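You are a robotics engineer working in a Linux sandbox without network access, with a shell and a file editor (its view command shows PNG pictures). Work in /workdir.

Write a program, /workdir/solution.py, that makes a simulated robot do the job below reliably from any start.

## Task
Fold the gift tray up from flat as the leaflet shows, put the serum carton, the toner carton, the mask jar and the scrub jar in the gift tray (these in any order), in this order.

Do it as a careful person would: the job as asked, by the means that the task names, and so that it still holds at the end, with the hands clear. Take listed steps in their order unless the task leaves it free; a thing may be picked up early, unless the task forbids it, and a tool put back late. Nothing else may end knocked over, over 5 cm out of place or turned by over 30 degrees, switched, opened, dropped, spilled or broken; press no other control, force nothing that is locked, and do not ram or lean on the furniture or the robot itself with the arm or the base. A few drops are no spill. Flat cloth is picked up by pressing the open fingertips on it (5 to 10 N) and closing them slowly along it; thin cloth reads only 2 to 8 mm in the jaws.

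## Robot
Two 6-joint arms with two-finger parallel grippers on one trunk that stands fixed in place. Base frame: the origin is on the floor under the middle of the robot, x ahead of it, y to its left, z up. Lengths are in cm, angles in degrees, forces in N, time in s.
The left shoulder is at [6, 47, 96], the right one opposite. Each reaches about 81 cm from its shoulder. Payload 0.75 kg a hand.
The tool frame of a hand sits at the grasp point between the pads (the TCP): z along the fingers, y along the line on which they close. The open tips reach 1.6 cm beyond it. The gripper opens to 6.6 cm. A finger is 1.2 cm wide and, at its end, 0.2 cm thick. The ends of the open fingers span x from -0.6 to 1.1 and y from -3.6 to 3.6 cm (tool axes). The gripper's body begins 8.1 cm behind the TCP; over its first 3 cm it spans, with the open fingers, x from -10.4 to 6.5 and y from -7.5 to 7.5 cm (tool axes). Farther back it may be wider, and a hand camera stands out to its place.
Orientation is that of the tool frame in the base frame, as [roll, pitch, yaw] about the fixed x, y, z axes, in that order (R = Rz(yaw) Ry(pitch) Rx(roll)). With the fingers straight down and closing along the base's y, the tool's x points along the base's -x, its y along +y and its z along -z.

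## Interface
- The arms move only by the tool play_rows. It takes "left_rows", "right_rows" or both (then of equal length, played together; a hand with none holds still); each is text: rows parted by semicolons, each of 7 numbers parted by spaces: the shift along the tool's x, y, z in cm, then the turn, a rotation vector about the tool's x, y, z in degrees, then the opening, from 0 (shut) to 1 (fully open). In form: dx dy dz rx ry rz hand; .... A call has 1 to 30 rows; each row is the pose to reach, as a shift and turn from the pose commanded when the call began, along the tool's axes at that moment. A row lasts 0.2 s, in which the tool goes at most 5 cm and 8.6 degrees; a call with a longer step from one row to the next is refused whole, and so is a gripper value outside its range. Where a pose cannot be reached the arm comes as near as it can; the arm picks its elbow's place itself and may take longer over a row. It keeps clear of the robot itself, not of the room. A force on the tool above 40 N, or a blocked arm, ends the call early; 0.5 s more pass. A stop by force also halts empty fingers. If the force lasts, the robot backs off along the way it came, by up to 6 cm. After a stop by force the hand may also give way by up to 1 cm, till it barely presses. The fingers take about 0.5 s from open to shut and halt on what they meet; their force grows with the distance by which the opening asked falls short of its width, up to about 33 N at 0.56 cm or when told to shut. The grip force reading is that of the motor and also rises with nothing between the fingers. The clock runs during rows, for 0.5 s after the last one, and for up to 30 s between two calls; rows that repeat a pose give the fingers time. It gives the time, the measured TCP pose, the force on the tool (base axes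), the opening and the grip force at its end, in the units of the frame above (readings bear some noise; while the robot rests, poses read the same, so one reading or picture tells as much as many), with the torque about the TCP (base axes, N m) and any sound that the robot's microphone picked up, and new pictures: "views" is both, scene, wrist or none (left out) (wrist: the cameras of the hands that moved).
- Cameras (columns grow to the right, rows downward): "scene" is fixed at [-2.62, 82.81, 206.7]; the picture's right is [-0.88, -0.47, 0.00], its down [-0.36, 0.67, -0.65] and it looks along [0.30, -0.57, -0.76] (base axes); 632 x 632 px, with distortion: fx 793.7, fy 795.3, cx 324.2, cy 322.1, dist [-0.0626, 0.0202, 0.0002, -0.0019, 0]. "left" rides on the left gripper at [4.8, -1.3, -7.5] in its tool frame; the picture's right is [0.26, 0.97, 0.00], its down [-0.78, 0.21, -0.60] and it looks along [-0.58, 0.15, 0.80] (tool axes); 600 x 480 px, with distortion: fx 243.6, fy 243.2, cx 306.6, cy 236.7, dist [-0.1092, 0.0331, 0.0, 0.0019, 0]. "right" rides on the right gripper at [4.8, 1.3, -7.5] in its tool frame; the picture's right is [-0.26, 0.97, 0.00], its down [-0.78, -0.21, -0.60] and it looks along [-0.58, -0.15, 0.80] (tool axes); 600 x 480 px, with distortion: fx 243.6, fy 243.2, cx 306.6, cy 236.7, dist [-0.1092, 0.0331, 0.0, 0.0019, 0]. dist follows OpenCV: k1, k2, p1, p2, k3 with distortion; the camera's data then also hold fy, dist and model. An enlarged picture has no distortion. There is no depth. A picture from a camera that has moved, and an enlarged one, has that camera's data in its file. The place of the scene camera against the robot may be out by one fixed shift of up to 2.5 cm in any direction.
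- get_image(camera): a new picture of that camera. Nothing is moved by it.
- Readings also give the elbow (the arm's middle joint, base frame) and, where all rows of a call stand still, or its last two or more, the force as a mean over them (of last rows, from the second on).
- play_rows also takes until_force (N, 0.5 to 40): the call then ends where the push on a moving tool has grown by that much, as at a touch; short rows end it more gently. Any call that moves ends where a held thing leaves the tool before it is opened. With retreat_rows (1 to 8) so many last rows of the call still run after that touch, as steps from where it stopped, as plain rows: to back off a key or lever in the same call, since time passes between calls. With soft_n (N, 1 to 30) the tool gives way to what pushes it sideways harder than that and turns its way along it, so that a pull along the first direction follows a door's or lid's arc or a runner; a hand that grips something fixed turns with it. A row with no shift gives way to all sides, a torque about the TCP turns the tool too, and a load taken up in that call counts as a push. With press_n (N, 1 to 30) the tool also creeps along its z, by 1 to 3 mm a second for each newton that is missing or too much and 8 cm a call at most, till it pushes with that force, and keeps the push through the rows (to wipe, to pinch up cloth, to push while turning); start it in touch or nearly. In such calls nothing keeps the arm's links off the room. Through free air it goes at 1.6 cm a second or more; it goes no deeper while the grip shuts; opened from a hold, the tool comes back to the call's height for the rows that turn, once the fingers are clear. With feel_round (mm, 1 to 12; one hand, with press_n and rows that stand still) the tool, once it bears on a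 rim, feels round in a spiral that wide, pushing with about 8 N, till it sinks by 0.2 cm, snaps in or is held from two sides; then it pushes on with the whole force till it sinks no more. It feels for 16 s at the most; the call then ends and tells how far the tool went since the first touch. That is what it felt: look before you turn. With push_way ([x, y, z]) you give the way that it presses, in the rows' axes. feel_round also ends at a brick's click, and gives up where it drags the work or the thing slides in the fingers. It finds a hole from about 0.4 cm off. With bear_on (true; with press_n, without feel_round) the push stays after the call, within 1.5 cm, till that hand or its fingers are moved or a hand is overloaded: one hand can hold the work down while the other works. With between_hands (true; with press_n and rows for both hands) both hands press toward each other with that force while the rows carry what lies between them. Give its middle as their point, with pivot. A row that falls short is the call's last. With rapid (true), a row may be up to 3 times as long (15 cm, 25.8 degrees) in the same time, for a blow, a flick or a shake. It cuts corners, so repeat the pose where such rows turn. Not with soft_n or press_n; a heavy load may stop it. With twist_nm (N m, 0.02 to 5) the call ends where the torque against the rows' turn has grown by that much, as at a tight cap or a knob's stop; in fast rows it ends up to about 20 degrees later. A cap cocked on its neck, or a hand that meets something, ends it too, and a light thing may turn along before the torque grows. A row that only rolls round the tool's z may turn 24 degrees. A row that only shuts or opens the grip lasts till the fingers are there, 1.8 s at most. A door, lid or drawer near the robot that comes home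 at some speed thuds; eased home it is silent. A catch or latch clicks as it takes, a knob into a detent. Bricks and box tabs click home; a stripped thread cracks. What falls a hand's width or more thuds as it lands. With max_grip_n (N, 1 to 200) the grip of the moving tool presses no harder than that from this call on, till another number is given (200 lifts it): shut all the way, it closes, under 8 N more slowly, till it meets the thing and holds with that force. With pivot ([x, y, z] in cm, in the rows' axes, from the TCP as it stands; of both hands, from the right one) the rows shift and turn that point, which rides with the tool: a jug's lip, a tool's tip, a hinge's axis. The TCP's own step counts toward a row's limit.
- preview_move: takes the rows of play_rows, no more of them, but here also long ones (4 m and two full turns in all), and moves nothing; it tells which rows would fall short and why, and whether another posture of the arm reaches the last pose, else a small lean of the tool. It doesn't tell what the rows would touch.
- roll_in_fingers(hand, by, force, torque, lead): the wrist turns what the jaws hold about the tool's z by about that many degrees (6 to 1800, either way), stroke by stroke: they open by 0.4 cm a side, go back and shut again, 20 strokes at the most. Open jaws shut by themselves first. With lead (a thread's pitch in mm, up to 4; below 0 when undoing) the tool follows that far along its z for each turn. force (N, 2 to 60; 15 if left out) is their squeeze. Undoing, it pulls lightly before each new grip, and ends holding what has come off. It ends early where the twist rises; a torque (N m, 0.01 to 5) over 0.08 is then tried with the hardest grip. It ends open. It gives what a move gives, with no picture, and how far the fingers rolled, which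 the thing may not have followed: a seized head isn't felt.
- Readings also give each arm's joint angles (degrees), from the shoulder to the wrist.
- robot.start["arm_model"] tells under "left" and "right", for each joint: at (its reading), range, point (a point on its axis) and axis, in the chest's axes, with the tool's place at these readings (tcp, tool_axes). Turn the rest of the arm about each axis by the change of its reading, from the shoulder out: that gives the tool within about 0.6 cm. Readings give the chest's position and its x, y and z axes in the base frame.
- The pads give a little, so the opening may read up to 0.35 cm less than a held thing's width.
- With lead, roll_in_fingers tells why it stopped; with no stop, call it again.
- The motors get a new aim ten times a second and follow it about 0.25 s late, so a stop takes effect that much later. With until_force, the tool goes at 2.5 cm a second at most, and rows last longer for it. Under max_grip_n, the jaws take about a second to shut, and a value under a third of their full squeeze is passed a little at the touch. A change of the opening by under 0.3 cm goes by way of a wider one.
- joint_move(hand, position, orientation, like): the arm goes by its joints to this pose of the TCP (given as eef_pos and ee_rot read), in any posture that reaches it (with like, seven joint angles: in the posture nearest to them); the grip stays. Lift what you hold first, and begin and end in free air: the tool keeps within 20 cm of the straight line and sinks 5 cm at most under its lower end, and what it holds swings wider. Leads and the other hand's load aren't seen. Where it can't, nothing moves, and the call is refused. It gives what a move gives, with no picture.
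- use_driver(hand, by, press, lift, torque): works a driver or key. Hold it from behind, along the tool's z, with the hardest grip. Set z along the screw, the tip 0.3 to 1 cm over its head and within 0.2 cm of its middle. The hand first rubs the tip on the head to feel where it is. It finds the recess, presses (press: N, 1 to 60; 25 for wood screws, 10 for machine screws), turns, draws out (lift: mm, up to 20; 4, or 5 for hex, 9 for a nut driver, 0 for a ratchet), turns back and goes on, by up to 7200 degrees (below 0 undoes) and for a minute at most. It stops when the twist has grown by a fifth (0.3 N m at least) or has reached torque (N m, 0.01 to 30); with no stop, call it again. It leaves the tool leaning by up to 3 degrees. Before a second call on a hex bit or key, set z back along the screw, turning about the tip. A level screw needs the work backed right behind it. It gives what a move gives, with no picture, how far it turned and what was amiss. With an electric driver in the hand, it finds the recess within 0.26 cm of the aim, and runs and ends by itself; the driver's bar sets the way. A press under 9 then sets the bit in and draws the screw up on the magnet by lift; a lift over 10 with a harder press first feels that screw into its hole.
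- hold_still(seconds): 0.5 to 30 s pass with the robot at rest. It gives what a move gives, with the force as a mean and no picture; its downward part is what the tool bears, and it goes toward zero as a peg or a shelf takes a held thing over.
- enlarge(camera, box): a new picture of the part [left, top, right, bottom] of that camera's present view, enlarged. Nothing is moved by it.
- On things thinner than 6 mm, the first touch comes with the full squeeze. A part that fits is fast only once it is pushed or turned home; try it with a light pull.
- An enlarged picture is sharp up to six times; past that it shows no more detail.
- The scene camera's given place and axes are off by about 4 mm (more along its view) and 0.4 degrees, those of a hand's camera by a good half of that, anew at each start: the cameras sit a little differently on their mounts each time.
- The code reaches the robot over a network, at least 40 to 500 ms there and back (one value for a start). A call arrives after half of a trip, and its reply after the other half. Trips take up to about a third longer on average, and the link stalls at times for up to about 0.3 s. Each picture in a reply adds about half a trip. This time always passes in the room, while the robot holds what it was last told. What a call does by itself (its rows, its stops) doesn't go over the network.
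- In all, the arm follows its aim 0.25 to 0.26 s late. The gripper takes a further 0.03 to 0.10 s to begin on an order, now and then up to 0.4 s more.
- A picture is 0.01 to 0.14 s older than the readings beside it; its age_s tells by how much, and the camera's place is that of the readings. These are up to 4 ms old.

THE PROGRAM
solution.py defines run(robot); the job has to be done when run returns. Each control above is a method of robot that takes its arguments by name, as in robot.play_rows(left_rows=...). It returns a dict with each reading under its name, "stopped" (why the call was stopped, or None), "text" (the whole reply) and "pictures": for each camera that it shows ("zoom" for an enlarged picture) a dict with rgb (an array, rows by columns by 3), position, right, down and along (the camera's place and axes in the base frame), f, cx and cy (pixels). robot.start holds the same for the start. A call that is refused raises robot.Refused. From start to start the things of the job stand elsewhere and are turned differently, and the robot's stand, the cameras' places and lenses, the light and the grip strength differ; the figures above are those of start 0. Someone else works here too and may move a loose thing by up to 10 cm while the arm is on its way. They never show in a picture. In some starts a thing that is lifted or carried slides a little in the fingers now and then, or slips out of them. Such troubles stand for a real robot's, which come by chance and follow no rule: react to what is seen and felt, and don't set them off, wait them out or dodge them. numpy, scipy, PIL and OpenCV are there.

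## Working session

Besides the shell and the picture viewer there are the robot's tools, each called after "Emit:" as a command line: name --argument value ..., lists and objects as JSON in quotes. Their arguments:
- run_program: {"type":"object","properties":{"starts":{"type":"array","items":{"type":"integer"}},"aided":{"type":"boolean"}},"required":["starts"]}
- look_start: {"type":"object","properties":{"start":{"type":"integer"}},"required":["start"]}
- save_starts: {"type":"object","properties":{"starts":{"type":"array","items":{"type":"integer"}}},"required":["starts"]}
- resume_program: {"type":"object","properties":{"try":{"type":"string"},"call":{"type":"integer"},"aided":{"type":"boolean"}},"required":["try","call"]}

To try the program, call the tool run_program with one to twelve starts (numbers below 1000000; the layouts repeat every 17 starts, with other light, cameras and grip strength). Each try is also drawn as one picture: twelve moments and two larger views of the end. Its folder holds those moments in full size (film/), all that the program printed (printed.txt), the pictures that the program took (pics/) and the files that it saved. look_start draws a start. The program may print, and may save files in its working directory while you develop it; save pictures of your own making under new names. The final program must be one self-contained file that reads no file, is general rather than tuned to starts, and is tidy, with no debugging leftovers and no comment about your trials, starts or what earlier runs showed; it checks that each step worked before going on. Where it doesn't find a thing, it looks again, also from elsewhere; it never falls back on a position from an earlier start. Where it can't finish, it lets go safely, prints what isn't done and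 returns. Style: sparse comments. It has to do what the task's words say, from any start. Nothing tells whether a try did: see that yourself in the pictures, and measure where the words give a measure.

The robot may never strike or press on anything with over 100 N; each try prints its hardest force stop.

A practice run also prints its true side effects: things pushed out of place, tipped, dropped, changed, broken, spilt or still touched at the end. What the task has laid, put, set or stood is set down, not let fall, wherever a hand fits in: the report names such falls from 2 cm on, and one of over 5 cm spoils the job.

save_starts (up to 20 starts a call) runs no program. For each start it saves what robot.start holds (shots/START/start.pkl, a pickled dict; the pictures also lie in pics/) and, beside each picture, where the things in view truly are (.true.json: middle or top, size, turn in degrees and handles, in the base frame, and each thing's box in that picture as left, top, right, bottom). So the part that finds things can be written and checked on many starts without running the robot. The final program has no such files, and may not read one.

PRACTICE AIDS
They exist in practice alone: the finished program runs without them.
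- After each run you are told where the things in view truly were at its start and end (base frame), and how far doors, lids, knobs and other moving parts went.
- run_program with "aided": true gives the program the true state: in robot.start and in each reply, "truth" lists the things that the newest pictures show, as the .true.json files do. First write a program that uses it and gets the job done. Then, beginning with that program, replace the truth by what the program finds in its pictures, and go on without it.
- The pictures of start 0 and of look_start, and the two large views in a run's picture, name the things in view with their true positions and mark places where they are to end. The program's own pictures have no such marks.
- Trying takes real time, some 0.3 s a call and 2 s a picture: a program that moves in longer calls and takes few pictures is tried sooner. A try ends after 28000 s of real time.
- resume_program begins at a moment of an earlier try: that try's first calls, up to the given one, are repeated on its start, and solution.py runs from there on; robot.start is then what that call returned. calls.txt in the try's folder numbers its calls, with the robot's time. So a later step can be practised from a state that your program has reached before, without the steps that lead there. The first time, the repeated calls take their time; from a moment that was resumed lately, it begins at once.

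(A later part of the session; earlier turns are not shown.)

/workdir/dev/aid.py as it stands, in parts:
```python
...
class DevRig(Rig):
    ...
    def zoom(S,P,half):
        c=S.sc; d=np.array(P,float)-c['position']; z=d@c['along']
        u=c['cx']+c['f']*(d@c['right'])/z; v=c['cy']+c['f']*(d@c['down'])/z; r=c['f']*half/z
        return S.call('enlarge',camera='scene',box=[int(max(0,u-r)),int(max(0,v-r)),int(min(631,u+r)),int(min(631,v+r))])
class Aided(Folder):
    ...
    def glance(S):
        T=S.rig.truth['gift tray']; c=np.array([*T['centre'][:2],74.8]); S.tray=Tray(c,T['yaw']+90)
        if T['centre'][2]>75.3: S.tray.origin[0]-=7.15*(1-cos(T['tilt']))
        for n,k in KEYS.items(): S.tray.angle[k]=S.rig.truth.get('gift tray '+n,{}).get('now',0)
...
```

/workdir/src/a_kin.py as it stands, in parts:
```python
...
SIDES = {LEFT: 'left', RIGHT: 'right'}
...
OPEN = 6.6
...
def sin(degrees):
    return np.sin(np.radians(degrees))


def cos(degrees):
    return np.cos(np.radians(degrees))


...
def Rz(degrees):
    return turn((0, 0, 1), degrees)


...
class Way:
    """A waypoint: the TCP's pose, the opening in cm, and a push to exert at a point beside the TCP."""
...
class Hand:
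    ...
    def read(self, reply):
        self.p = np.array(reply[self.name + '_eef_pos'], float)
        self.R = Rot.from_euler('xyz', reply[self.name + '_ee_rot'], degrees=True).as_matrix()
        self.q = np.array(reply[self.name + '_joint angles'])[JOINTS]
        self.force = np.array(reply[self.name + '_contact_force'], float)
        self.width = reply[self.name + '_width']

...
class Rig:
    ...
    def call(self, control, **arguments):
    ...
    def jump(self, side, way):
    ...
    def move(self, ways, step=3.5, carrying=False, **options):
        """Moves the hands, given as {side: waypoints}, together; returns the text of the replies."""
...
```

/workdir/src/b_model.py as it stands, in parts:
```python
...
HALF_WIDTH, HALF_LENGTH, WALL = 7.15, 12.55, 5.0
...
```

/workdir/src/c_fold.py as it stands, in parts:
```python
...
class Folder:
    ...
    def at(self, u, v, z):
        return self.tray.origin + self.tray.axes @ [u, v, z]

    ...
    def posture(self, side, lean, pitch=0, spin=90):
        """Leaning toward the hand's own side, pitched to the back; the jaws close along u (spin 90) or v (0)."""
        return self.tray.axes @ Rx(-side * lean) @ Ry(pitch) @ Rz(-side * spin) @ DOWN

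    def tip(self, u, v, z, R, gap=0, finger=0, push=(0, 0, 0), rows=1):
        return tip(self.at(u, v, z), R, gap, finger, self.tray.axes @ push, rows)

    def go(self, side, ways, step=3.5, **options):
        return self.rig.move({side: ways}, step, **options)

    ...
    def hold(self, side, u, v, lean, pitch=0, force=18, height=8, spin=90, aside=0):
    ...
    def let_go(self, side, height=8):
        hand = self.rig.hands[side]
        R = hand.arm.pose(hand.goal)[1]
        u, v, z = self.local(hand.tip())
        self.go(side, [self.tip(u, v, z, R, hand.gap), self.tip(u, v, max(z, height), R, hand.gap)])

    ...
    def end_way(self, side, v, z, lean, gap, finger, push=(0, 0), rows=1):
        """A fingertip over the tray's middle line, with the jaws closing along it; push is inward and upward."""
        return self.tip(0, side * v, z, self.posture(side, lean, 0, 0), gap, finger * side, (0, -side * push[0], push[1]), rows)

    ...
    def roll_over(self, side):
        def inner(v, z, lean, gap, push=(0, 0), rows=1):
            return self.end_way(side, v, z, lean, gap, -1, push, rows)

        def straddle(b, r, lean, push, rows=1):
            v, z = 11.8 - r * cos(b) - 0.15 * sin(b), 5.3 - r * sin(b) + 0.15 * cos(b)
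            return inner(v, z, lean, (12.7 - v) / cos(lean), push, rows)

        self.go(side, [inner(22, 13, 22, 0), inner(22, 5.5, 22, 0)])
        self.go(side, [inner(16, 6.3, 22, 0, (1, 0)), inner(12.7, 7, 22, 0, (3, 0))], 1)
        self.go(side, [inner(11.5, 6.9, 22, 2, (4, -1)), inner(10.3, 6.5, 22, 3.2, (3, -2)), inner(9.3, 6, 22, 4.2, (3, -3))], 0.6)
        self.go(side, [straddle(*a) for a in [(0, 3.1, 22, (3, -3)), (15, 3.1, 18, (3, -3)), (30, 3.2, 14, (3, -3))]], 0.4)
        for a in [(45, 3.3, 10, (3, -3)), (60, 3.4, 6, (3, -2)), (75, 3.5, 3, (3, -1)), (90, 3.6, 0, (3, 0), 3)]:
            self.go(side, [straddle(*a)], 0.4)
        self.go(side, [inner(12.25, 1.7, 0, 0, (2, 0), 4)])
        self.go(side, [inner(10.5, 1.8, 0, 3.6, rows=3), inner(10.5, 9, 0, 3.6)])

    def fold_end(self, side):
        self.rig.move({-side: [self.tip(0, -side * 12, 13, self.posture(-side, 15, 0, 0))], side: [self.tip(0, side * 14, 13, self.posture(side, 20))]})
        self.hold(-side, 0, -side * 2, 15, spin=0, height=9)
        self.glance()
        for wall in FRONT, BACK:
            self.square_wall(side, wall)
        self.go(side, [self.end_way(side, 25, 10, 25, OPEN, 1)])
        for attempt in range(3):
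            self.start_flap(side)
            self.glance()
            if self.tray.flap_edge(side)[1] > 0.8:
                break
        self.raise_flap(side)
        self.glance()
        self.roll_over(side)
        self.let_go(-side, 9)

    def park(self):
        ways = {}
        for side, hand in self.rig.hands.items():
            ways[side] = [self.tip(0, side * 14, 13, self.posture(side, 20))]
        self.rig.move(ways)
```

```bash
cd /workdir; ./pr 049 "start_flap|raise_flap|roll|>>" | sed -e 's/bw=\(..\) fw=\(..\)/w\1,\2/' -e 's/[lr][bf]e=/e/g' | grep -v "e\[.*F\[-\?[012] -\?[012] -\?[1234].\]" | head -45
```

```text
[17] start_flap r [-0.1 -24.6 -0.3][-0.1 -18.6 2.4] e[-0.1 -0.2 -0 ] F[-2 -2 8.] w92,92 e87 e86 e86 e87 T39.1,-2.8,-1
[18] start_flap r [0.1 -23.2 -0.3][0.4 -17.3 2.6] e[0.3 -0.1 0 ] F[-7 -16 8.] w92,92 e87 e86 e86 e87 T39.1,-2.8,-1
[19] start_flap r [0.2 -21 4.1][0.4 -15.1 7 ] e[0.3 0.3 0.4] F[-0 -6 0.] w92,92 e87 e86 e86 e87 riw=37 rwt=20 T39.1,-2.8,-1
[22] raise_flap r [-0.2 -21 0.2][-0.1 -15.3 3.6] e[-0.1 0.6 0.2] F[-4 -3 3.] w92,92 e87 e86 e86 e87 riw=19 row=4 rwt=8 T39.2,-2.8,-1
[23] raise_flap r [-0.2 -19.1 4.1][-0.1 -13.5 7.5] e[-0.1 0.5 -0 ] F[-0 -0 -5.] w91,92 e87 e86 e86 e88 riw=23 row=24 rwt=12 T39.2,-2.8,-1
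[24] raise_flap r [0 -13.2 7.3][0.1 -7.6 10.7] e[0.1 0.1 0.2] F[-5 -5 0.] w90,92 e87 e86 e89 e89 riw=22 row=76 rwt=12 T39.2,-2.8,-1
[25] raise_flap r [-0.2 -9.2 5.7][-0.1 -3.3 8.5] e[-0.2 0.3 0.1] F[-5 -6 4.] w90,92 e87 e86 e90 e90 riw=33 row=90 rwt=59 T39.2,-2.8,-1
[26] raise_flap r [0.1 -17.9 12 ][0.1 -11.9 14.8] e[0.1 0.1 0 ] F[5 3 -1.] w90,92 e87 e86 e88 e90 riw=16 row=47 rwt=27 T39.2,-2.8,-1
[28] roll_over r [-0.2 -11.9 7.2] e[-0.2 0.7 0.2] F[-5 -4 1.] w90,92 e87 e86 e89 e89 riw=16 row=82 rwt=29 T39.2,-2.8,-1
[29] roll_over r [-0.3 -12.7 4.3][-0.2 -8.9 5.9] e[-0.3 0.4 -0.1] F[-4 -5 4.] w90,92 e87 e86 e90 e90 riw=28 row=90 rwt=55 T39.2,-2.8,-1
[30] roll_over r [-0.3 -12.2 2.9][-0.2 -8.6 3.8] e[-0.2 0.4 0 ] F[-4 -8 6.] w90,92 e87 e86 e90 e90 riw=32 row=90 rwt=88 T39.2,-2.8,-1
 >> stopped in row 2 (right hand): the held thing left the tool; the commanded pose is now the measured one
 >> stopped in row 2 (right hand): the held thing left the tool; the commanded pose is now the measured one
[34] roll_over r [-0.4 -12.2 2.3][-0.3 -9.4 2.6] e[-0.3 0.5 0.2] F[-3 -5 3.] w90,91 e87 e86 e90 e90 riw=47 row=90 rwt=98 T39.3,-2.8,-1
[35] roll_over r [-0.4 -12.1 2.3][-0.3 -10 2.5] e[-0.3 0.7 0.5] F[-4 -6 6.] w90,91 e87 e86 e90 e90 riw=57 row=90 rwt=99 T39.3,-2.8,-1
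[36] roll_over r [-0.4 -12 2.3][-0.3 -10 2.4] e[-0.3 1.1 0.7] F[-4 -6 7.] w90,91 e87 e86 e90 e90 riw=58 row=90 rwt=99 T39.3,-2.8,-1
[37] roll_over r [-0.3 -12 2.3][-0.3 -10 2.4] e[-0.3 1.2 0.7] F[3 4 7.] w90,91 e87 e86 e90 e90 riw=58 row=90 rwt=99 T39.3,-2.8,-1
[52] start_flap l [-0 18.7 2.5][-0 24.7 -0.2] e[-0 0.4 0.1] F[-4 4 14.] w92,92 e86 e86 e89 e89 riw=33 row=48 rwt=64 T39.3,-2.7,-1
[53] start_flap l [0.5 17.4 2.7][0.2 23.3 -0.2] e[0.4 0.3 0 ] F[-8 16 11.] w92,92 e86 e86 e89 e89 riw=33 row=48 rwt=64 T39.3,-2.7,-1
[57] start_flap l [-0.3 18.7 2.5][-0.3 24.7 -0.2] e[-0.3 0.4 0.1] F[-7 6 16.] w92,92 e86 e86 e89 e89 riw=33 row=48 rwt=64 T39.3,-2.8,-1
[58] start_flap l [0.4 17.4 2.7][0.1 23.3 -0.2] e[0.2 0.2 0 ] F[-6 17 12.] w92,92 e86 e86 e89 e89 riw=33 row=48 rwt=64 T39.3,-2.8,-1
[59] start_flap l [-0.2 14.6 6.7][-0.4 20.5 3.7] e[-0.3 -0.9 -0.1] F[1 2 -6.] w91,91 e87 e86 liw=9 low=24 lwt=10 e88 e88 riw=33 row=48 rwt=64 T39.3,-2.8,-1
[62] raise_flap l [0.7 15 3.1][0.3 20.7 -0.1] e[0.5 1.1 -0.2] F[-12 18 8.] w91,91 e87 e86 liw=4 low=13 lwt=4 e88 e88 riw=33 row=48 rwt=64 T39.4,-2.8,-1
[63] raise_flap l [-0.1 11.9 6.5][-0.3 17.6 3.2] e[-0.2 -0.5 -0.1] F[1 2 -6.] w91,90 e87 e87 liw=8 low=35 lwt=9 e88 e88 riw=33 row=48 rwt=64 T39.4,-2.8,-1
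[64] raise_flap l [-0.1 7.6 10.3][-0.2 13.3 6.9] e[-0.1 -0 -0.2] F[-6 6 -0.] w91,90 e89 e89 liw=4 low=84 lwt=5 e88 e88 riw=33 row=48 rwt=64 T39.4,-2.8,-1
[65] raise_flap l [-0.1 3.4 8.1][-0.1 9.4 5.3] e[-0.1 -0.1 -0.3] F[-5 7 4.] w91,90 e90 e90 liw=9 low=90 lwt=82 e88 e88 riw=33 row=48 rwt=64 T39.4,-2.8,-1
[66] raise_flap l [0.1 12 14.6][0.1 18 11.8] e[0.1 -0 -0.2] F[5 -4 -1.] w91,90 e90 e90 low=90 lwt=40 e88 e88 riw=33 row=48 rwt=64 T39.4,-2.8,-1
[68] roll_over l [-0.4 12 7 ] e[-0.4 -0.6 0 ] F[-4 6 1.] w91,90 e89 e89 liw=2 low=82 lwt=43 e88 e88 riw=33 row=48 rwt=64 T39.4,-2.8,-1
[69] roll_over l [-0.4 9 5.7][-0.4 12.8 4.1] e[-0.4 -0.3 -0.3] F[-4 6 4.] w91,90 e90 e90 liw=7 low=90 lwt=74 e88 e88 riw=33 row=48 rwt=64 T39.4,-2.8,-1
[70] roll_over l [0 8.8 3.8][-0 12.7 2.8] e[0 -0.1 -0 ] F[-5 9 7.] w91,90 e90 e90 liw=12 low=90 lwt=99 e88 e88 riw=33 row=48 rwt=64 T39.4,-2.8,-1
[71] roll_over l [0.1 9.3 3.1][0.1 12.6 2.5] e[0.1 -0.1 0 ] F[-3 10 7.] w91,90 e90 e90 liw=28 low=90 lwt=100 e88 e88 riw=33 row=48 rwt=64 T39.4,-2.8,-1
 >> stopped in row 2 (left hand): the held thing left the tool; the commanded pose is now the measured one
[73] roll_over l [0.1 10 2.6][0.1 12.6 2.3] e[0.1 0 0.2] F[-2 11 7.] w91,90 e90 e90 liw=45 low=90 lwt=100 e88 e88 riw=33 row=48 rwt=64 T39.4,-2.8,-1
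[74] roll_over l [-0.3 10.5 2.2][-0.3 12.6 2 ] e[-0.3 -0.1 0.2] F[-6 10 7.] w90,90 e92 e92 liw=58 low=90 lwt=99 e88 e88 riw=33 row=48 rwt=64 T39.4,-2.8,-1
[75] roll_over l [-0.2 10.5 2.1][-0.3 12.6 2.1] e[-0.2 -0.5 0.4] F[-7 11 8.] w90,90 e92 e92 liw=58 low=90 lwt=99 e88 e88 riw=33 row=48 rwt=64 T39.4,-2.8,-1
[76] roll_over l [-0.2 10.5 2.1][-0.3 12.6 2.1] e[-0.2 -0.6 0.4] F[4 -3 4.] w90,90 e91 e91 liw=58 low=90 lwt=99 e88 e88 riw=33 row=48 rwt=64 T39.4,-2.8,-1
```

```bash
cd /workdir; python - <<'E'
s=open('src/c_fold.py').read()
a=s.index("        def straddle("); b=s.index("        self.go(side, [inner(22, 13")
s=s[:a]+'''        def straddle(v, z, lean, push, rows=1, squeeze=0):
            gap = (12.7 - v) / cos(lean) if lean > 0 else (12.7 - v) * cos(lean) + (5.3 - z) * sin(lean)
            return inner(v, z, lean, max(0, gap - squeeze), push, rows)

'''+s[b:]
a=s.index("        self.go(side, [straddle(*a) for a in"); b=s.index("    def fold_end")
s=s[:a]+'''        self.go(side, [straddle(8.7, 5.4, 22, (3, -3)), straddle(8.7, 4.5, 16, (3, -3)), straddle(8.9, 3.7, 8, (3, -3)),
                       straddle(9.3, 2.8, -3, (3, -2)), straddle(9.9, 2.2, -12, (3, -1))], 0.4)
        for a in [(10.4, 2.1, -14, (3, 1)), (10.9, 2.3, -11, (3, 2), 2, 0.2), (11.4, 2.5, -7, (3, 2), 2, 0.3), (11.8, 2.6, -3, (3, 1), 3, 0.5),
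                  (11.8, 2.4, -8, (3, -3), 3, 0.5)]:
            self.go(side, [straddle(*a)], 0.4)
        self.go(side, [inner(11.6, 2.4, -3, 1.3, rows=3), inner(10.5, 2.4, 0, 3.6, rows=3), inner(10.5, 9, 0, 3.6)])

'''+s[b:]
s=s.replace("self.hold(-side, 0, -side * 2, 15, spin=0, height=9)","self.hold(-side, 0, -side * 5, 20, spin=0, height=9)")
open('src/c_fold.py','w').write(s)
E
cat > dev/e27.py <<'E'
def run(robot):
    S=Aided(robot)
    for s in SIDES:
        H=S.rig.hands[s]; S.go(s,[Way(H.p+[0,0,1],H.R,0)])
    for s in SIDES: S.rig.jump(s,S.tip(0,s*14,14,S.posture(s,20)))
    for side in (-1,1):
        S.glance()
        S.rig.move({-side: [S.tip(0, -side * 12, 13, S.posture(-side, 20, 0, 0))], side: [S.end_way(side,22,13,22,0,-1)]})
        S.hold(-side, 0, -side * 5, 20, spin=0, height=12)
        S.glance(); S.roll_over(side); S.let_go(-side,12)
    S.park(); S.rig.zoom(S.at(0,0,3),25)
E
RES=7 ./mk2 dev/e27.py
```

```text
(no output)
```

Emit:
resume_program --try "049_start7" --call 161 --aided true

```text
start 7: the program ran to its end; ended at 408 s after 36 calls; force stops 1, the hardest at 47 N; side effects: none; picture: runs/050_start7/film.png
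truly, at the start (base frame, cm): gift tray middle [38.6, -2.1, 74.9], turned -90.0 degrees; serum carton middle [33.0, 35.6, 76.3], turned 27.0 degrees; gift tray inside top [39.0, -2.1, 75.1], turned -90.0 degrees; toner carton middle [47.7, -38.5, 76.5], turned -43.0 degrees; mask jar middle [48.2, 32.8, 76.8], turned -82.0 degrees; scrub jar middle [52.5, -24.9, 76.8], turned -165.0 degrees; gift tray right outer wall middle [38.7, -17.2, 74.9], turned to 0.0 degrees (shut 90.0, open 0.0); gift tray right wall top middle [38.7, -20.1, 74.9], turned to -0.0 degrees (shut 90.0, open 0.0); gift tray right inner wall middle [38.8, -22.9, 74.9], turned to 0.0 degrees (shut 90.0, open 0.0); gift tray right front ear middle [29.1, -17.6, 74.9], turned to 0.0 degrees (shut 90.0, open 0.0); gift tray right back ear middle [48.3, -17.4, 74.9], turned to 0.0 degrees (shut 90.0, open 0.0); gift tray left front ear middle [28.9, 13.3, 74.9], turned to 0.0 degrees (shut 90.0, open 0.0); gift tray left outer wall middle [38.5, 13.1, 74.9], turned to 0.0 degrees (shut 90.0, open 0.0); gift tray left wall top middle [38.4, 16.0, 74.9], turned to -0.0 degrees (shut 90.0, open 0.0); blue work board middle [40.6, -2.1, 74.4], turned -90.0 degrees; gift tray left inner wall middle [38.4, 18.8, 74.9], turned to -0.0 degrees (shut 90.0, open 0.0)
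truly, at the end (base frame, cm): gift tray middle [39.7, -1.7, 74.9], turned -92.0 degrees; serum carton middle [33.0, 35.6, 76.3], turned 26.0 degrees; gift tray inside top [40.0, -1.7, 75.1], turned -92.0 degrees; toner carton middle [47.7, -38.8, 76.5], turned -42.0 degrees; scrub jar middle [52.5, -25.0, 76.8], turned -165.0 degrees; gift tray left inner wall middle [40.1, 13.1, 80.9], turned to 32.4 degrees (shut 90.0, open 0.0); gift tray left wall top middle [40.2, 14.7, 78.6], turned to 56.3 degrees (shut 90.0, open 0.0); gift tray right back ear middle [43.3, -15.2, 77.3], turned to 68.5 degrees (shut 90.0, open 0.0); gift tray right front ear middle [35.1, -14.9, 77.3], turned to 69.2 degrees (shut 90.0, open 0.0); gift tray left outer wall middle [40.1, 12.8, 76.6], turned to 40.1 degrees (shut 90.0, open 0.0); gift tray left back ear middle [44.0, 10.5, 77.3], turned to 88.3 degrees (shut 90.0, open 0.0); gift tray left front ear middle [36.1, 10.8, 77.3], turned to 88.2 degrees (shut 90.0, open 0.0); gift tray right outer wall middle [39.2, -16.8, 75.0], turned to 0.0 degrees (shut 90.0, open 0.0); gift tray right wall top middle [39.1, -19.7, 75.0], turned to -0.0 degrees (shut 90.0, open 0.0); gift tray right inner wall middle [39.0, -22.6, 75.0], turned to -0.0 degrees (shut 90.0, open 0.0); gift tray back wall middle [46.7, -1.9, 77.5], turned to 91.2 degrees (shut 90.0, open 0.0)
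truly, parts that move: gift tray right outer wall turns from 90 (shut) to 0 (open) degrees: 0 at the start, 0 to 0.2 on the way, 0 at the end; gift tray right wall top turns from 90 (shut) to 0 (open) degrees: -0 at the start, -0 to -0 on the way, -0 at the end; gift tray right inner wall turns from 90 (shut) to 0 (open) degrees: 0 at the start, 0 to 0 on the way, -0 at the end; gift tray right front ear turns from 90 (shut) to 0 (open) degrees: 0 at the start, 0 to 87.7 on the way, 69.2 at the end; gift tray right back ear turns from 90 (shut) to 0 (open) degrees: 0 at the start, 0 to 85.8 on the way, 68.5 at the end; gift tray left front ear turns from 90 (shut) to 0 (open) degrees: 0 at the start, 0 to 170.7 on the way, 88.2 at the end; gift tray left outer wall turns from 90 (shut) to 0 (open) degrees: 0 at the start, 0 to 90.5 on the way, 40.1 at the end; gift tray left wall top turns from 90 (shut) to 0 (open) degrees: -0 at the start, -0 to 98.6 on the way, 56.3 at the end
t=56 rbe=68 rfe=69 T39.6,-1.7,-2
[21] hold r [-0.1 -4.9  2.7] e[-0.1  0.1  0.2] F[2. 2. 2.] q5=40 bw=91 fw=90 lbe=88 lfe=87 liw=32 low=48 lwt=56 rbe=68 rfe=69 T39.6,-1.7,-2
[22] hold r [-0.3 -5.3  0.3] e[-0.3 -0.3 -0. ] F[-1. -2. 11.] q5=38 bw=91 fw=90 lbe=88 lfe=87 liw=32 low=48 lwt=56 rbe=68 rfe=69 T39.6,-1.7,-2
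[23] hold r [-0.3 -5.3  0.2] e[-0.3 -0.2  0.1] F[-2.  0. 27.] q5=38 bw=91 fw=90 lbe=88 lfe=87 liw=32 low=48 lwt=56 rbe=68 rfe=69 T39.6,-1.7,-2
[24] roll_over l [-0.1 21.9  5.6] e[-0.1 -0.1  0.1] F[ 0. -1.  2.] q5=41 bw=91 fw=90 lbe=88 lfe=87 liw=32 low=48 lwt=56 rbe=68 rfe=69 T39.6,-1.7,-2
[25] roll_over l [-0.4 11.7  7.3] e[-0.4 -0.9  0.3] F[-4.  5.  0.] q5=44 bw=91 fw=90 lbe=88 lfe=88 liw=32 low=56 lwt=57 rbe=68 rfe=69 T39.6,-1.7,-2
[26] roll_over l [-0.5  8.8  6.7][-0.5 12.7  5. ] e[-0.5 -0.5  0.6] F[-11.  12.  15.] q5=43 bw=90 fw=90 lbe=90 lfe=91 liw=42 low=47 lwt=79 rbe=68 rfe=69 T39.6,-1.7,-2
[27] roll_over l [-0.1  8.9  4.7][-0.2 11.3  5.1] e[-0.1 -0.8  2.5] F[-12.  18.  28.] q5=76 bw=91 fw=90 lbe=168 lfe=168 liw=40 low=61 lwt=78 rbe=68 rfe=69 T39.6,-1.7,-2
[28] roll_over l [-0.1  9.3  4.7][-0.1 11.2  5.1] e[-0.1 -0.8  2.6] F[-12.  17.  28.] q5=79 bw=92 fw=90 lbe=171 lfe=171 liw=40 low=63 lwt=78 rbe=68 rfe=69 T39.6,-1.7,-2
[29] roll_over l [-0.   9.5  5. ][-0.  10.5  5.1] e[-0.1 -1.3  2.7] F[-1.  0. 16.] q5=74 bw=92 fw=90 lbe=168 lfe=168 liw=45 low=62 lwt=73 rbe=68 rfe=69 T39.6,-1.7,-2
[30] roll_over l [-0.   9.4  5.1][-0.1 10.5  5.1] e[-0.1 -1.7  2.6] F[ 2. -1. 15.] q5=68 bw=92 fw=90 lbe=166 lfe=166 liw=45 low=62 lwt=73 rbe=68 rfe=69 T39.6,-1.7,-2
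[31] roll_over l [-0.1  9.8  5.1][-0.1 10.3  5.1] e[-0.1 -1.8  2.5] F[ 0. -1. 14.] q5=63 bw=92 fw=90 lbe=164 lfe=164 liw=47 low=63 lwt=71 rbe=68 rfe=69 T39.6,-1.7,-2
[32] roll_over l [ 0.  10.1  5. ] e[-0.  -1.6  2.6] F[-10.  13.  28.] q5=69 bw=92 fw=90 lbe=162 lfe=162 liw=52 low=66 lwt=66 rbe=68 rfe=69 T39.6,-1.7,-2
[33] roll_over l [-0.  10.7  8.9][-0.  14.3  8.9] e[ 0.   0.2 -0.1] F[ 1.  0. -2.] q5=67 bw=91 fw=90 lbe=88 lfe=88 liw=32 low=40 lwt=56 rbe=68 rfe=69 T39.6,-1.7,-2
[34] let_go r [-0.3 -5.3 12. ] e[-0.  0. -0.] F[-0. -0. -3.] q5=52 bw=91 fw=91 lbe=88 lfe=88 liw=32 low=40 lwt=56 rbe=68 rfe=69 T39.7,-1.7,-2
[35] park l [-0. 14. 13.] e[-0.  0.  0.] F[ 6. -5. -2.] q5=53 bw=91 fw=91 lbe=88 lfe=88 liw=32 low=40 lwt=56 rbe=68 rfe=69 T39.7,-1.7,-2
[35] park r [  0.1 -14.   13. ] e[ 0.1  0.  -0. ] F[ 5.  5. -2.] q5=50 bw=91 fw=91 lbe=88 lfe=88 liw=32 low=40 lwt=56 rbe=68 rfe=69 T39.7,-1.7,-2
```

```bash
cd /workdir; ./pr 050 "roll|>>" | sed -e 's/bw=\(..\) fw=\(..\)/w\1,\2/' -e 's/[lr][bf]e=/e/g' | head -13
```

```text
[9] roll_over r [0.1 -22.1 5.5] e[0.1 -0.1 0 ] F[2 0 2.] w91,90 e88 e87 liw=35 low=48 lwt=62 e68 e70 T39.5,-1.7,-2
[10] roll_over r [-0.5 -11.6 7.3] e[-0.4 1 0.3] F[-2 -3 1.] w91,90 e88 e87 liw=35 low=48 lwt=62 e68 e70 T39.6,-1.7,-2
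[11] roll_over r [-0.6 -12.6 4.3][-0.6 -8.7 5.9] e[-0.5 0.6 -0.1] F[-3 -4 2.] w91,90 e88 e87 liw=35 low=48 lwt=62 e68 e70 T39.6,-1.7,-2
[12] roll_over r [-0.9 -10.8 2.4][-0.9 -8.8 2.1] e[-0.9 1.1 -0.2] F[-5 -6 2.] w91,90 e88 e87 liw=35 low=48 lwt=62 e68 e70 T39.6,-1.7,-2
[13] roll_over r [-0.8 -10.7 2.5][-0.8 -9.3 2.2] e[-0.7 1.1 0 ] F[-4 -6 0.] w91,90 e88 e87 liw=35 low=48 lwt=62 e68 e70 T39.6,-1.7,-2
[14] roll_over r [-0.6 -10.6 2.8][-0.6 -9.6 2.6] e[-0.6 1.2 0.3] F[5 7 -2.] w91,90 e88 e87 liw=35 low=48 lwt=62 e68 e70 T39.6,-1.7,-2
[15] roll_over r [-0.6 -10.7 2.8][-0.6 -10.1 2.8] e[-0.5 1.3 0.3] F[5 6 -2.] w91,90 e88 e87 liw=35 low=48 lwt=62 e68 e70 T39.6,-1.7,-2
[16] roll_over r [-0.7 -10.7 2.8] e[-0.6 1.3 0.2] F[4 6 -2.] w91,90 e88 e87 liw=35 low=48 lwt=62 e68 e70 T39.6,-1.7,-2
[17] roll_over r [-1 -10.7 2.1] e[-0.9 1.1 -0.3] F[-5 -6 0.] w91,90 e88 e87 liw=35 low=48 lwt=62 e68 e70 T39.6,-1.7,-2
[18] roll_over r [-0.1 -14.1 9.1][-0 -10.5 9 ] e[-0.1 0 0.1] F[-0 -1 -3.] w91,90 e88 e87 liw=35 low=48 lwt=62 e68 e69 T39.6,-1.7,-2
[24] roll_over l [-0.1 21.9 5.6] e[-0.1 -0.1 0.1] F[0 -1 2.] w91,90 e88 e87 liw=32 low=48 lwt=56 e68 e69 T39.6,-1.7,-2
[25] roll_over l [-0.4 11.7 7.3] e[-0.4 -0.9 0.3] F[-4 5 0.] w91,90 e88 e88 liw=32 low=56 lwt=57 e68 e69 T39.6,-1.7,-2
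[26] roll_over l [-0.5 8.8 6.7][-0.5 12.7 5 ] e[-0.5 -0.5 0.6] F[-11 12 15.] w90,90 e90 e91 liw=42 low=47 lwt=79 e68 e69 T39.6,-1.7,-2
```

```bash
cd /workdir; python - <<'E'
s=open('src/c_fold.py').read()
a=s.index("        self.go(side, [inner(22, 13"); b=s.index("        self.go(side, [straddle(8.7, 5.4")
s=s[:a]+'''        def outer(a, force):
            return self.end_way(side, HALF_LENGTH + 4 * cos(a) + 0.15, 0.15 + 4 * sin(a), 38, OPEN, 1, (force * sin(a), force * cos(a)))

        if self.tray.angle['top', side] + self.tray.angle['inner', side] < 68:
            self.go(side, [inner(22, 13, 22, 0), inner(22, 5.5, 22, 0)])
            self.go(side, [inner(16, 6, 22, 0, (1, 0)), inner(12.7, 6.9, 22, 0, (3, 0))], 1)
            self.go(side, [inner(11.5, 6.9, 22, 2, (4, -1)), inner(10.3, 6.5, 22, 3.2, (3, -2)), inner(9.3, 6, 22, 4.2, (3, -3))], 0.6)
        else:
            self.go(side, [self.end_way(side, v, z, 38, OPEN, 1) for v, z in ((20, 11), (20, 5), (18, 2.5))])
            self.go(side, [outer(a, 3) for a in range(35, 91, 11)], 0.6)
'''+s[b:]
open('src/c_fold.py','w').write(s)
E
sed -i 's/for side in (-1,1)/for side in (1,)/' dev/e27.py; RES=7 ./mk2 dev/e27.py
```

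```text
(no output)
```

Emit:
resume_program --try "049_start7" --call 161 --aided true

```text
start 7: the program ran to its end; ended at 383 s after 21 calls; force stops 0; side effects: none; picture: runs/051_start7/film.png
truly, at the start (base frame, cm): gift tray middle [38.6, -2.1, 74.9], turned -90.0 degrees; serum carton middle [33.0, 35.6, 76.3], turned 27.0 degrees; gift tray inside top [39.0, -2.1, 75.1], turned -90.0 degrees; toner carton middle [47.7, -38.5, 76.5], turned -43.0 degrees; mask jar middle [48.2, 32.8, 76.8], turned -82.0 degrees; scrub jar middle [52.5, -24.9, 76.8], turned -165.0 degrees; gift tray right outer wall middle [38.7, -17.2, 74.9], turned to 0.0 degrees (shut 90.0, open 0.0); gift tray right wall top middle [38.7, -20.1, 74.9], turned to -0.0 degrees (shut 90.0, open 0.0); gift tray right inner wall middle [38.8, -22.9, 74.9], turned to 0.0 degrees (shut 90.0, open 0.0); gift tray right front ear middle [29.1, -17.6, 74.9], turned to 0.0 degrees (shut 90.0, open 0.0); gift tray right back ear middle [48.3, -17.4, 74.9], turned to 0.0 degrees (shut 90.0, open 0.0); gift tray left front ear middle [28.9, 13.3, 74.9], turned to 0.0 degrees (shut 90.0, open 0.0); gift tray left outer wall middle [38.5, 13.1, 74.9], turned to 0.0 degrees (shut 90.0, open 0.0); gift tray left wall top middle [38.4, 16.0, 74.9], turned to -0.0 degrees (shut 90.0, open 0.0); blue work board middle [40.6, -2.1, 74.4], turned -90.0 degrees; gift tray left inner wall middle [38.4, 18.8, 74.9], turned to -0.0 degrees (shut 90.0, open 0.0)
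truly, at the end (base frame, cm): gift tray middle [39.6, -1.7, 74.9], turned -92.0 degrees; serum carton middle [33.0, 35.6, 76.3], turned 26.0 degrees; gift tray inside top [40.0, -1.7, 75.1], turned -92.0 degrees; toner carton middle [47.7, -38.8, 76.5], turned -42.0 degrees; mask jar middle [48.3, 32.7, 76.8], turned -82.0 degrees; scrub jar middle [52.5, -25.0, 76.8], turned -165.0 degrees; gift tray left inner wall middle [40.0, 11.7, 81.0], turned to 38.1 degrees (shut 90.0, open 0.0); gift tray left wall top middle [40.0, 13.9, 79.3], turned to 57.5 degrees (shut 90.0, open 0.0); gift tray right front ear middle [35.0, -14.9, 77.4], turned to 69.7 degrees (shut 90.0, open 0.0); gift tray left outer wall middle [40.0, 12.5, 77.0], turned to 52.2 degrees (shut 90.0, open 0.0); gift tray right back ear middle [43.4, -15.2, 77.4], turned to 68.4 degrees (shut 90.0, open 0.0); gift tray left back ear middle [43.9, 10.6, 77.4], turned to 87.9 degrees (shut 90.0, open 0.0); gift tray left front ear middle [36.0, 10.8, 77.4], turned to 87.4 degrees (shut 90.0, open 0.0); gift tray right outer wall middle [39.1, -16.8, 75.0], turned to 0.2 degrees (shut 90.0, open 0.0); gift tray right wall top middle [39.1, -19.7, 75.0], turned to -0.0 degrees (shut 90.0, open 0.0); gift tray right inner wall middle [39.0, -22.5, 75.0], turned to -0.0 degrees (shut 90.0, open 0.0)
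truly, parts that move: gift tray right outer wall turns from 90 (shut) to 0 (open) degrees: 0 at the start, 0 to 0.2 on the way, 0.2 at the end; gift tray right wall top turns from 90 (shut) to 0 (open) degrees: -0 at the start, -0 to -0 on the way, -0 at the end; gift tray right inner wall turns from 90 (shut) to 0 (open) degrees: 0 at the start, 0 to 0 on the way, -0 at the end; gift tray right front ear turns from 90 (shut) to 0 (open) degrees: 0 at the start, 0 to 69.7 on the way, 69.7 at the end; gift tray right back ear turns from 90 (shut) to 0 (open) degrees: 0 at the start, 0 to 68.4 on the way, 68.4 at the end; gift tray left front ear turns from 90 (shut) to 0 (open) degrees: 0 at the start, 0 to 93.3 on the way, 87.4 at the end; gift tray left outer wall turns from 90 (shut) to 0 (open) degrees: 0 at the start, 0 to 90.6 on the way, 52.2 at the end; gift tray left wall top turns from 90 (shut) to 0 (open) degrees: -0 at the start, -0 to 98.9 on the way, 57.5 at the end
 q5=52 lbe=88 lfe=88 liw=32 low=51 lwt=56 rbe=68 rfe=70 T39.5,-1.7,-2
[6] hold r [-0.1 -4.9  2.5] e[-0.1  0.1 -0. ] F[2. 1. 1.] q5=40 bw=91 fw=90 lbe=88 lfe=88 liw=32 low=51 lwt=56 rbe=68 rfe=70 T39.5,-1.7,-2
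[7] hold r [-0.3 -5.4  0.3] e[-0.3 -0.3 -0. ] F[-5. -5. 15.] q5=38 bw=91 fw=90 lbe=88 lfe=88 liw=32 low=51 lwt=56 rbe=68 rfe=70 T39.5,-1.7,-2
[8] hold r [-0.3 -5.3  0.2] e[-0.3 -0.3  0.1] F[-3. -4. 28.] q5=38 bw=91 fw=90 lbe=88 lfe=88 liw=32 low=51 lwt=56 rbe=68 rfe=70 T39.5,-1.6,-2
[9] roll_over l [-0.  12.8  6.7][-0.  18.1  2.6] e[-0.   0.1  0.1] F[-4.  3.  2.] q5=39 bw=91 fw=90 lbe=88 lfe=88 liw=32 low=51 lwt=56 rbe=68 rfe=70 T39.5,-1.6,-2
[10] roll_over l [0.2 7.5 8.4][-0.  12.6  4.2] e[ 0.1 -0.   0.1] F[-5. 10.  3.] q5=38 bw=91 fw=90 lbe=90 lfe=90 liw=32 low=90 lwt=56 rbe=68 rfe=70 T39.6,-1.6,-2
   >> stopped in row 12 (left hand): the held thing left the tool; the commanded pose is now the measured one
[12] roll_over l [ 0.5 10.5  2.3][ 0.4 12.7  2.7] e[0.5 0.7 0.1] F[-7. 18.  7.] q5=75 bw=90 fw=90 lbe=92 lfe=92 liw=58 low=91 lwt=99 rbe=68 rfe=70 T39.6,-1.7,-2
[13] roll_over l [ 0.5 10.5  2.3][ 0.4 12.7  2.8] e[0.5 0.5 0.3] F[-6. 16.  6.] q5=76 bw=90 fw=90 lbe=94 lfe=93 liw=60 low=91 lwt=97 rbe=68 rfe=70 T39.6,-1.7,-2
[14] roll_over l [ 0.5 10.5  2.4][ 0.4 12.7  2.8] e[0.5 0.3 0.2] F[ 7. -1. -2.] q5=72 bw=90 fw=90 lbe=94 lfe=93 liw=62 low=91 lwt=96 rbe=68 rfe=70 T39.6,-1.7,-2
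[15] roll_over l [ 0.4 10.6  2.6][ 0.4 12.5  2.8] e[ 0.4 -0.1  0.1] F[ 9. -3. -3.] q5=66 bw=90 fw=90 lbe=93 lfe=93 liw=63 low=91 lwt=95 rbe=68 rfe=70 T39.6,-1.7,-2
[16] roll_over l [ 0.4 10.8  2.7][ 0.3 12.6  2.8] e[ 0.4 -0.2  0.2] F[10. -3. -4.] q5=61 bw=90 fw=90 lbe=90 lfe=90 liw=65 low=89 lwt=95 rbe=68 rfe=70 T39.6,-1.7,-2
[17] roll_over l [ 0.4 10.7  2.7][ 0.4 12.5  2.8] e[ 0.4 -0.1  0.4] F[-3. 11.  8.] q5=67 bw=90 fw=90 lbe=90 lfe=90 liw=71 low=90 lwt=89 rbe=68 rfe=70 T39.6,-1.7,-2
[18] roll_over l [-0.2 10.7  9. ][-0.2 14.3  9. ] e[-0.2  0.2 -0. ] F[-0. -0. -3.] q5=66 bw=90 fw=90 lbe=88 lfe=87 liw=38 low=52 lwt=58 rbe=68 rfe=70 T39.6,-1.7,-2
[19] let_go r [-0.6 -5.5 11.6] e[-0.3 -0.1 -0.4] F[ 0. -1. -3.] q5=51 bw=90 fw=90 lbe=88 lfe=87 liw=38 low=52 lwt=58 rbe=68 rfe=70 T39.6,-1.7,-2
[20] park l [-0.  14.1 12.9] e[-0.   0.1 -0.1] F[ 5. -5.  0.] q5=53 bw=90 fw=90 lbe=88 lfe=87 liw=38 low=52 lwt=58 rbe=68 rfe=70 T39.6,-1.7,-2
[20] park r [ -0.2 -14.   12.8] e[-0.2  0.1 -0.2] F[ 5.  5. -1.] q5=50 bw=90 fw=90 lbe=88 lfe=87 liw=38 low=52 lwt=58 rbe=68 rfe=70 T39.6,-1.7,-2
```

```bash
cd /workdir; cat > dev/e28.py <<'E'
def run(robot):
    S=Aided(robot); side=1
    for s in SIDES:
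        H=S.rig.hands[s]; S.go(s,[Way(H.p+[0,0,1],H.R,0)])
    for s in SIDES: S.rig.jump(s,S.tip(0,s*14,14,S.posture(s,20)))
    S.rig.move({-side: [S.tip(0, -side * 12, 13, S.posture(-side, 20, 0, 0))], side: [S.end_way(side,22,13,22,0,-1)]})
    S.hold(-side, 0, -side * 5, 20, spin=0, height=12)
    S.glance()
    def inner(v, z, lean, gap, push=(0, 0), rows=1): return S.end_way(side, v, z, lean, gap, -1, push, rows)
    def straddle(v, z, lean, push, rows=1, squeeze=0):
        gap = (12.7 - v) / cos(lean) if lean > 0 else (12.7 - v) * cos(lean) + (5.3 - z) * sin(lean)
        return inner(v, z, lean, max(0, gap - squeeze), push, rows)
    def outer(a, force): return S.end_way(side, HALF_LENGTH + 4 * cos(a) + 0.15, 0.15 + 4 * sin(a), 38, OPEN, 1, (force * sin(a), force * cos(a)))
    S.go(side, [S.end_way(side, v, z, 38, OPEN, 1) for v, z in ((20, 11), (20, 5), (18, 2.5))])
    S.go(side, [outer(a, 3) for a in range(35, 91, 11)], 0.6)
    S.go(side, [straddle(8.7, 5.4, 22, (3, -3)), straddle(8.7, 4.5, 16, (3, -3)), straddle(8.9, 3.7, 8, (3, -3)), straddle(9.3, 2.8, 3, (3, -2)), straddle(9.9, 2.2, 0, (3, -1)),straddle(10.6, 2.2, 0, (3, 0))], 0.4)
    S.let_go(-1,6)
    for n in ('outer wall','wall top','inner wall','front ear'): print(S.rig.truth['gift tray left '+n])
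    S.go(-1,[S.tip(-2,-3,4,S.posture(-1,35,0,90),OPEN)])
    S.go(-1,[S.tip(-1,-1,4,S.posture(-1,45,0,90)@Rz(-0),OPEN)],views='wrist')
    S.rig.call('get_image',camera='left')
    S.rig.zoom(S.at(0,10,2),10)
E
RES=7 ./mk2 dev/e28.py
```

```text
(no output)
```

Emit:
resume_program --try "049_start7" --call 161 --aided true

```text
start 7: the program ran to its end; ended at 377 s after 19 calls; force stops 0; side effects: gift tray left side is still touched; gift tray left inner is still touched; picture: runs/052_start7/film.png
truly, at the start (base frame, cm): gift tray middle [38.6, -2.1, 74.9], turned -90.0 degrees; serum carton middle [33.0, 35.6, 76.3], turned 27.0 degrees; gift tray inside top [39.0, -2.1, 75.1], turned -90.0 degrees; toner carton middle [47.7, -38.5, 76.5], turned -43.0 degrees; mask jar middle [48.2, 32.8, 76.8], turned -82.0 degrees; scrub jar middle [52.5, -24.9, 76.8], turned -165.0 degrees; gift tray right outer wall middle [38.7, -17.2, 74.9], turned to 0.0 degrees (shut 90.0, open 0.0); gift tray right wall top middle [38.7, -20.1, 74.9], turned to -0.0 degrees (shut 90.0, open 0.0); gift tray right inner wall middle [38.8, -22.9, 74.9], turned to 0.0 degrees (shut 90.0, open 0.0); gift tray right front ear middle [29.1, -17.6, 74.9], turned to 0.0 degrees (shut 90.0, open 0.0); gift tray right back ear middle [48.3, -17.4, 74.9], turned to 0.0 degrees (shut 90.0, open 0.0); gift tray left front ear middle [28.9, 13.3, 74.9], turned to 0.0 degrees (shut 90.0, open 0.0); gift tray left outer wall middle [38.5, 13.1, 74.9], turned to 0.0 degrees (shut 90.0, open 0.0); gift tray left wall top middle [38.4, 16.0, 74.9], turned to -0.0 degrees (shut 90.0, open 0.0); blue work board middle [40.6, -2.1, 74.4], turned -90.0 degrees;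 gift tray left inner wall middle [38.4, 18.8, 74.9], turned to -0.0 degrees (shut 90.0, open 0.0)
truly, at the end (base frame, cm): gift tray middle [38.9, -2.6, 75.0], turned -94.0 degrees; serum carton middle [33.0, 35.6, 76.3], turned 26.0 degrees; gift tray inside top [39.3, -2.6, 75.1], turned -94.0 degrees; toner carton middle [47.7, -38.8, 76.5], turned -42.0 degrees; mask jar middle [48.3, 32.7, 76.8], turned -82.0 degrees; scrub jar middle [52.5, -25.0, 76.8], turned -165.0 degrees; gift tray left wall top middle [39.7, 9.7, 80.0], turned to 98.1 degrees (shut 90.0, open 0.0); gift tray left inner wall middle [39.6, 8.3, 77.7], turned to 57.4 degrees (shut 90.0, open 0.0); gift tray left outer wall middle [39.7, 10.0, 77.5], turned to 88.7 degrees (shut 90.0, open 0.0); gift tray left front ear middle [35.7, 9.9, 77.4], turned to 89.6 degrees (shut 90.0, open 0.0); blue work board middle [40.6, -2.1, 74.4], turned -90.0 degrees; gift tray front wall middle [31.7, -2.1, 77.5], turned to 89.9 degrees (shut 90.0, open 0.0); gift tray back wall middle [46.0, -3.0, 77.5], turned to 90.5 degrees (shut 90.0, open 0.0); gift tray right outer wall middle [37.9, -17.7, 74.9], turned to 0.0 degrees (shut 90.0, open 0.0); gift tray right wall top middle [37.7, -20.6, 75.0], turned to -0.0 degrees (shut 90.0, open 0.0); gift tray right inner wall middle [37.5, -23.4, 75.0], turned to 0.0 degrees (shut 90.0, open 0.0)
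truly, parts that move: gift tray right outer wall turns from 90 (shut) to 0 (open) degrees: 0 at the start, 0 to 0.2 on the way, 0 at the end; gift tray right wall top turns from 90 (shut) to 0 (open) degrees: -0 at the start, -0 to -0 on the way, -0 at the end; gift tray right inner wall turns from 90 (shut) to 0 (open) degrees: 0 at the start, 0 to 0 on the way, 0 at the end; gift tray right front ear turns from 90 (shut) to 0 (open) degrees: 0 at the start, 0 to 70.1 on the way, 70.1 at the end; gift tray right back ear turns from 90 (shut) to 0 (open) degrees: 0 at the start, 0 to 68.7 on the way, 68.7 at the end; gift tray left front ear turns from 90 (shut) to 0 (open) degrees: 0 at the start, 0 to 90.3 on the way, 89.6 at the end; gift tray left outer wall turns from 90 (shut) to 0 (open) degrees: 0 at the start, 0 to 90.5 on the way, 88.7 at the end; gift tray left wall top turns from 90 (shut) to 0 (open) degrees: -0 at the start, -0 to 98.7 on the way, 98.1 at the end
ow=51 lwt=56 rbe=68 rfe=70 T39.5,-1.7,-2
[6] hold r [-0.1 -4.9  2.5] e[-0.1  0.1 -0. ] F[2. 1. 2.] q5=39 bw=91 fw=90 lbe=88 lfe=88 liw=32 low=51 lwt=56 rbe=68 rfe=70 T39.5,-1.7,-2
[7] hold r [-0.3 -5.3  0.2] e[-0.3 -0.3 -0. ] F[-4. -5. 16.] q5=38 bw=91 fw=90 lbe=88 lfe=88 liw=32 low=51 lwt=56 rbe=68 rfe=70 T39.5,-1.7,-2
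[8] hold r [-0.3 -5.3  0.2] e[-0.3 -0.2  0.1] F[-5. -4. 26.] q5=38 bw=91 fw=90 lbe=88 lfe=88 liw=32 low=51 lwt=56 rbe=68 rfe=70 T39.5,-1.6,-2
[9] run l [-0.  12.8  6.7][ 0.  18.   2.6] e[-0.  -0.   0.1] F[-4.  3.  2.] q5=39 bw=91 fw=90 lbe=88 lfe=88 liw=33 low=51 lwt=58 rbe=68 rfe=70 T39.5,-1.6,-2
[10] run l [0.2 7.5 8.4][ 0.  12.6  4.3] e[ 0.1 -0.   0.2] F[-6. 10.  2.] q5=38 bw=91 fw=90 lbe=90 lfe=90 liw=32 low=90 lwt=56 rbe=68 rfe=70 T39.6,-1.6,-2
   >> stopped in row 13 (left hand): the held thing left the tool; the commanded pose is now the measured one
[12] run l [ 0.3 10.4  2.6][ 0.3 12.5  2.5] e[ 0.3 -0.1  0.4] F[4. 1. 1.] q5=58 bw=91 fw=90 lbe=90 lfe=90 liw=56 low=90 lwt=99 rbe=68 rfe=70 T39.6,-1.7,-2
[13] let_go r [-0.5 -5.5  5.6] e[-0.3 -0.1 -0.4] F[ 0. -1. -3.] q5=43 bw=90 fw=90 lbe=90 lfe=90 liw=57 low=89 lwt=98 rbe=68 rfe=70 T39.1,-2.5,-3
{'name': 'gift tray left outer wall', 'centre': [39.7, 10.1, 77.5], 'moves': 'turns', 'axis': [1.0, -0.05, 0.0], 'pivot': [39.7, 10.1, 75.0], 'now': 88.7, 'shut_open': [90.0, 0.0]}
{'name': 'gift tray left wall top', 'centre': [39.7, 9.8, 80.0], 'moves': 'turns', 'axis': [1.0, -0.05, 0.0], 'pivot': [39.7, 10.2, 80.1], 'now': 98.2, 'shut_open': [90.0, 0.0]}
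{'name': 'gift tray left inner wall', 'centre': [39.7, 8.4, 77.7], 'handles': [[39.6, 7.6, 76.2]], 'moves': 'turns', 'axis': [1.0, -0.05, 0.0], 'pivot': [39.7, 9.5, 80.0], 'now': 56.7, 'shut_open': [90.0, 0.0]}
{'name': 'gift tray left front ear', 'centre': [35.8, 9.9, 77.4], 'handles': [[38.5, 9.8, 77.0]], 'moves': 'turns', 'axis': [0.0, 0.0, -1.0], 'pivot': [32.6, 10.1, 77.6], 'now': 89.6, 'shut_open': [90.0, 0.0]}
   >> stopped in row 6 (left hand): the held thing left the tool; the commanded pose is now the measured one
   >> stopped in row 1 (left hand): the held thing left the tool; the commanded pose is now the measured one
[16] run r [ 1.1 -3.1  3.8][-5.5 -3.   3.8] e[-0.2 -0.  -0.2] F[-0.  0.  2.] q5=30 bw=90 fw=90 lbe=90 lfe=90 liw=57 low=89 lwt=98 rbe=69 rfe=70 T39.0,-2.6,-4
[17] run r [ 2.2 -1.1  3.7][-4.4 -1.   3.8] e[-0.1 -0.  -0.2] F[-4. -3.  2.] q5=31 bw=90 fw=90 lbe=90 lfe=90 liw=54 low=88 lwt=97 rbe=69 rfe=70 T38.9,-2.6,-4
```

```bash
cd /workdir; W=400 ./pr 052 "name"; ./mont 750 2 runs/052*/pics/*.png
```

```text
{'name': 'gift tray left outer wall', 'centre': [39.7, 10.1, 77.5], 'moves': 'turns', 'axis': [1.0, -0.05, 0.0], 'pivot': [39.7, 10.1, 75.0], 'now': 88.7, 'shut_open': [90.0, 0.0]}
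{'name': 'gift tray left wall top', 'centre': [39.7, 9.8, 80.0], 'moves': 'turns', 'axis': [1.0, -0.05, 0.0], 'pivot': [39.7, 10.2, 80.1], 'now': 98.2, 'shut_open': [90.0, 0.0]}
{'name': 'gift tray left inner wall', 'centre': [39.7, 8.4, 77.7], 'handles': [[39.6, 7.6, 76.2]], 'moves': 'turns', 'axis': [1.0, -0.05, 0.0], 'pivot': [39.7, 9.5, 80.0], 'now': 56.7, 'shut_open': [90.0, 0.0]}
{'name': 'gift tray left front ear', 'centre': [35.8, 9.9, 77.4], 'handles': [[38.5, 9.8, 77.0]], 'moves': 'turns', 'axis': [0.0, 0.0, -1.0], 'pivot': [32.6, 10.1, 77.6], 'now': 89.6, 'shut_open': [90.0, 0.0]}
```

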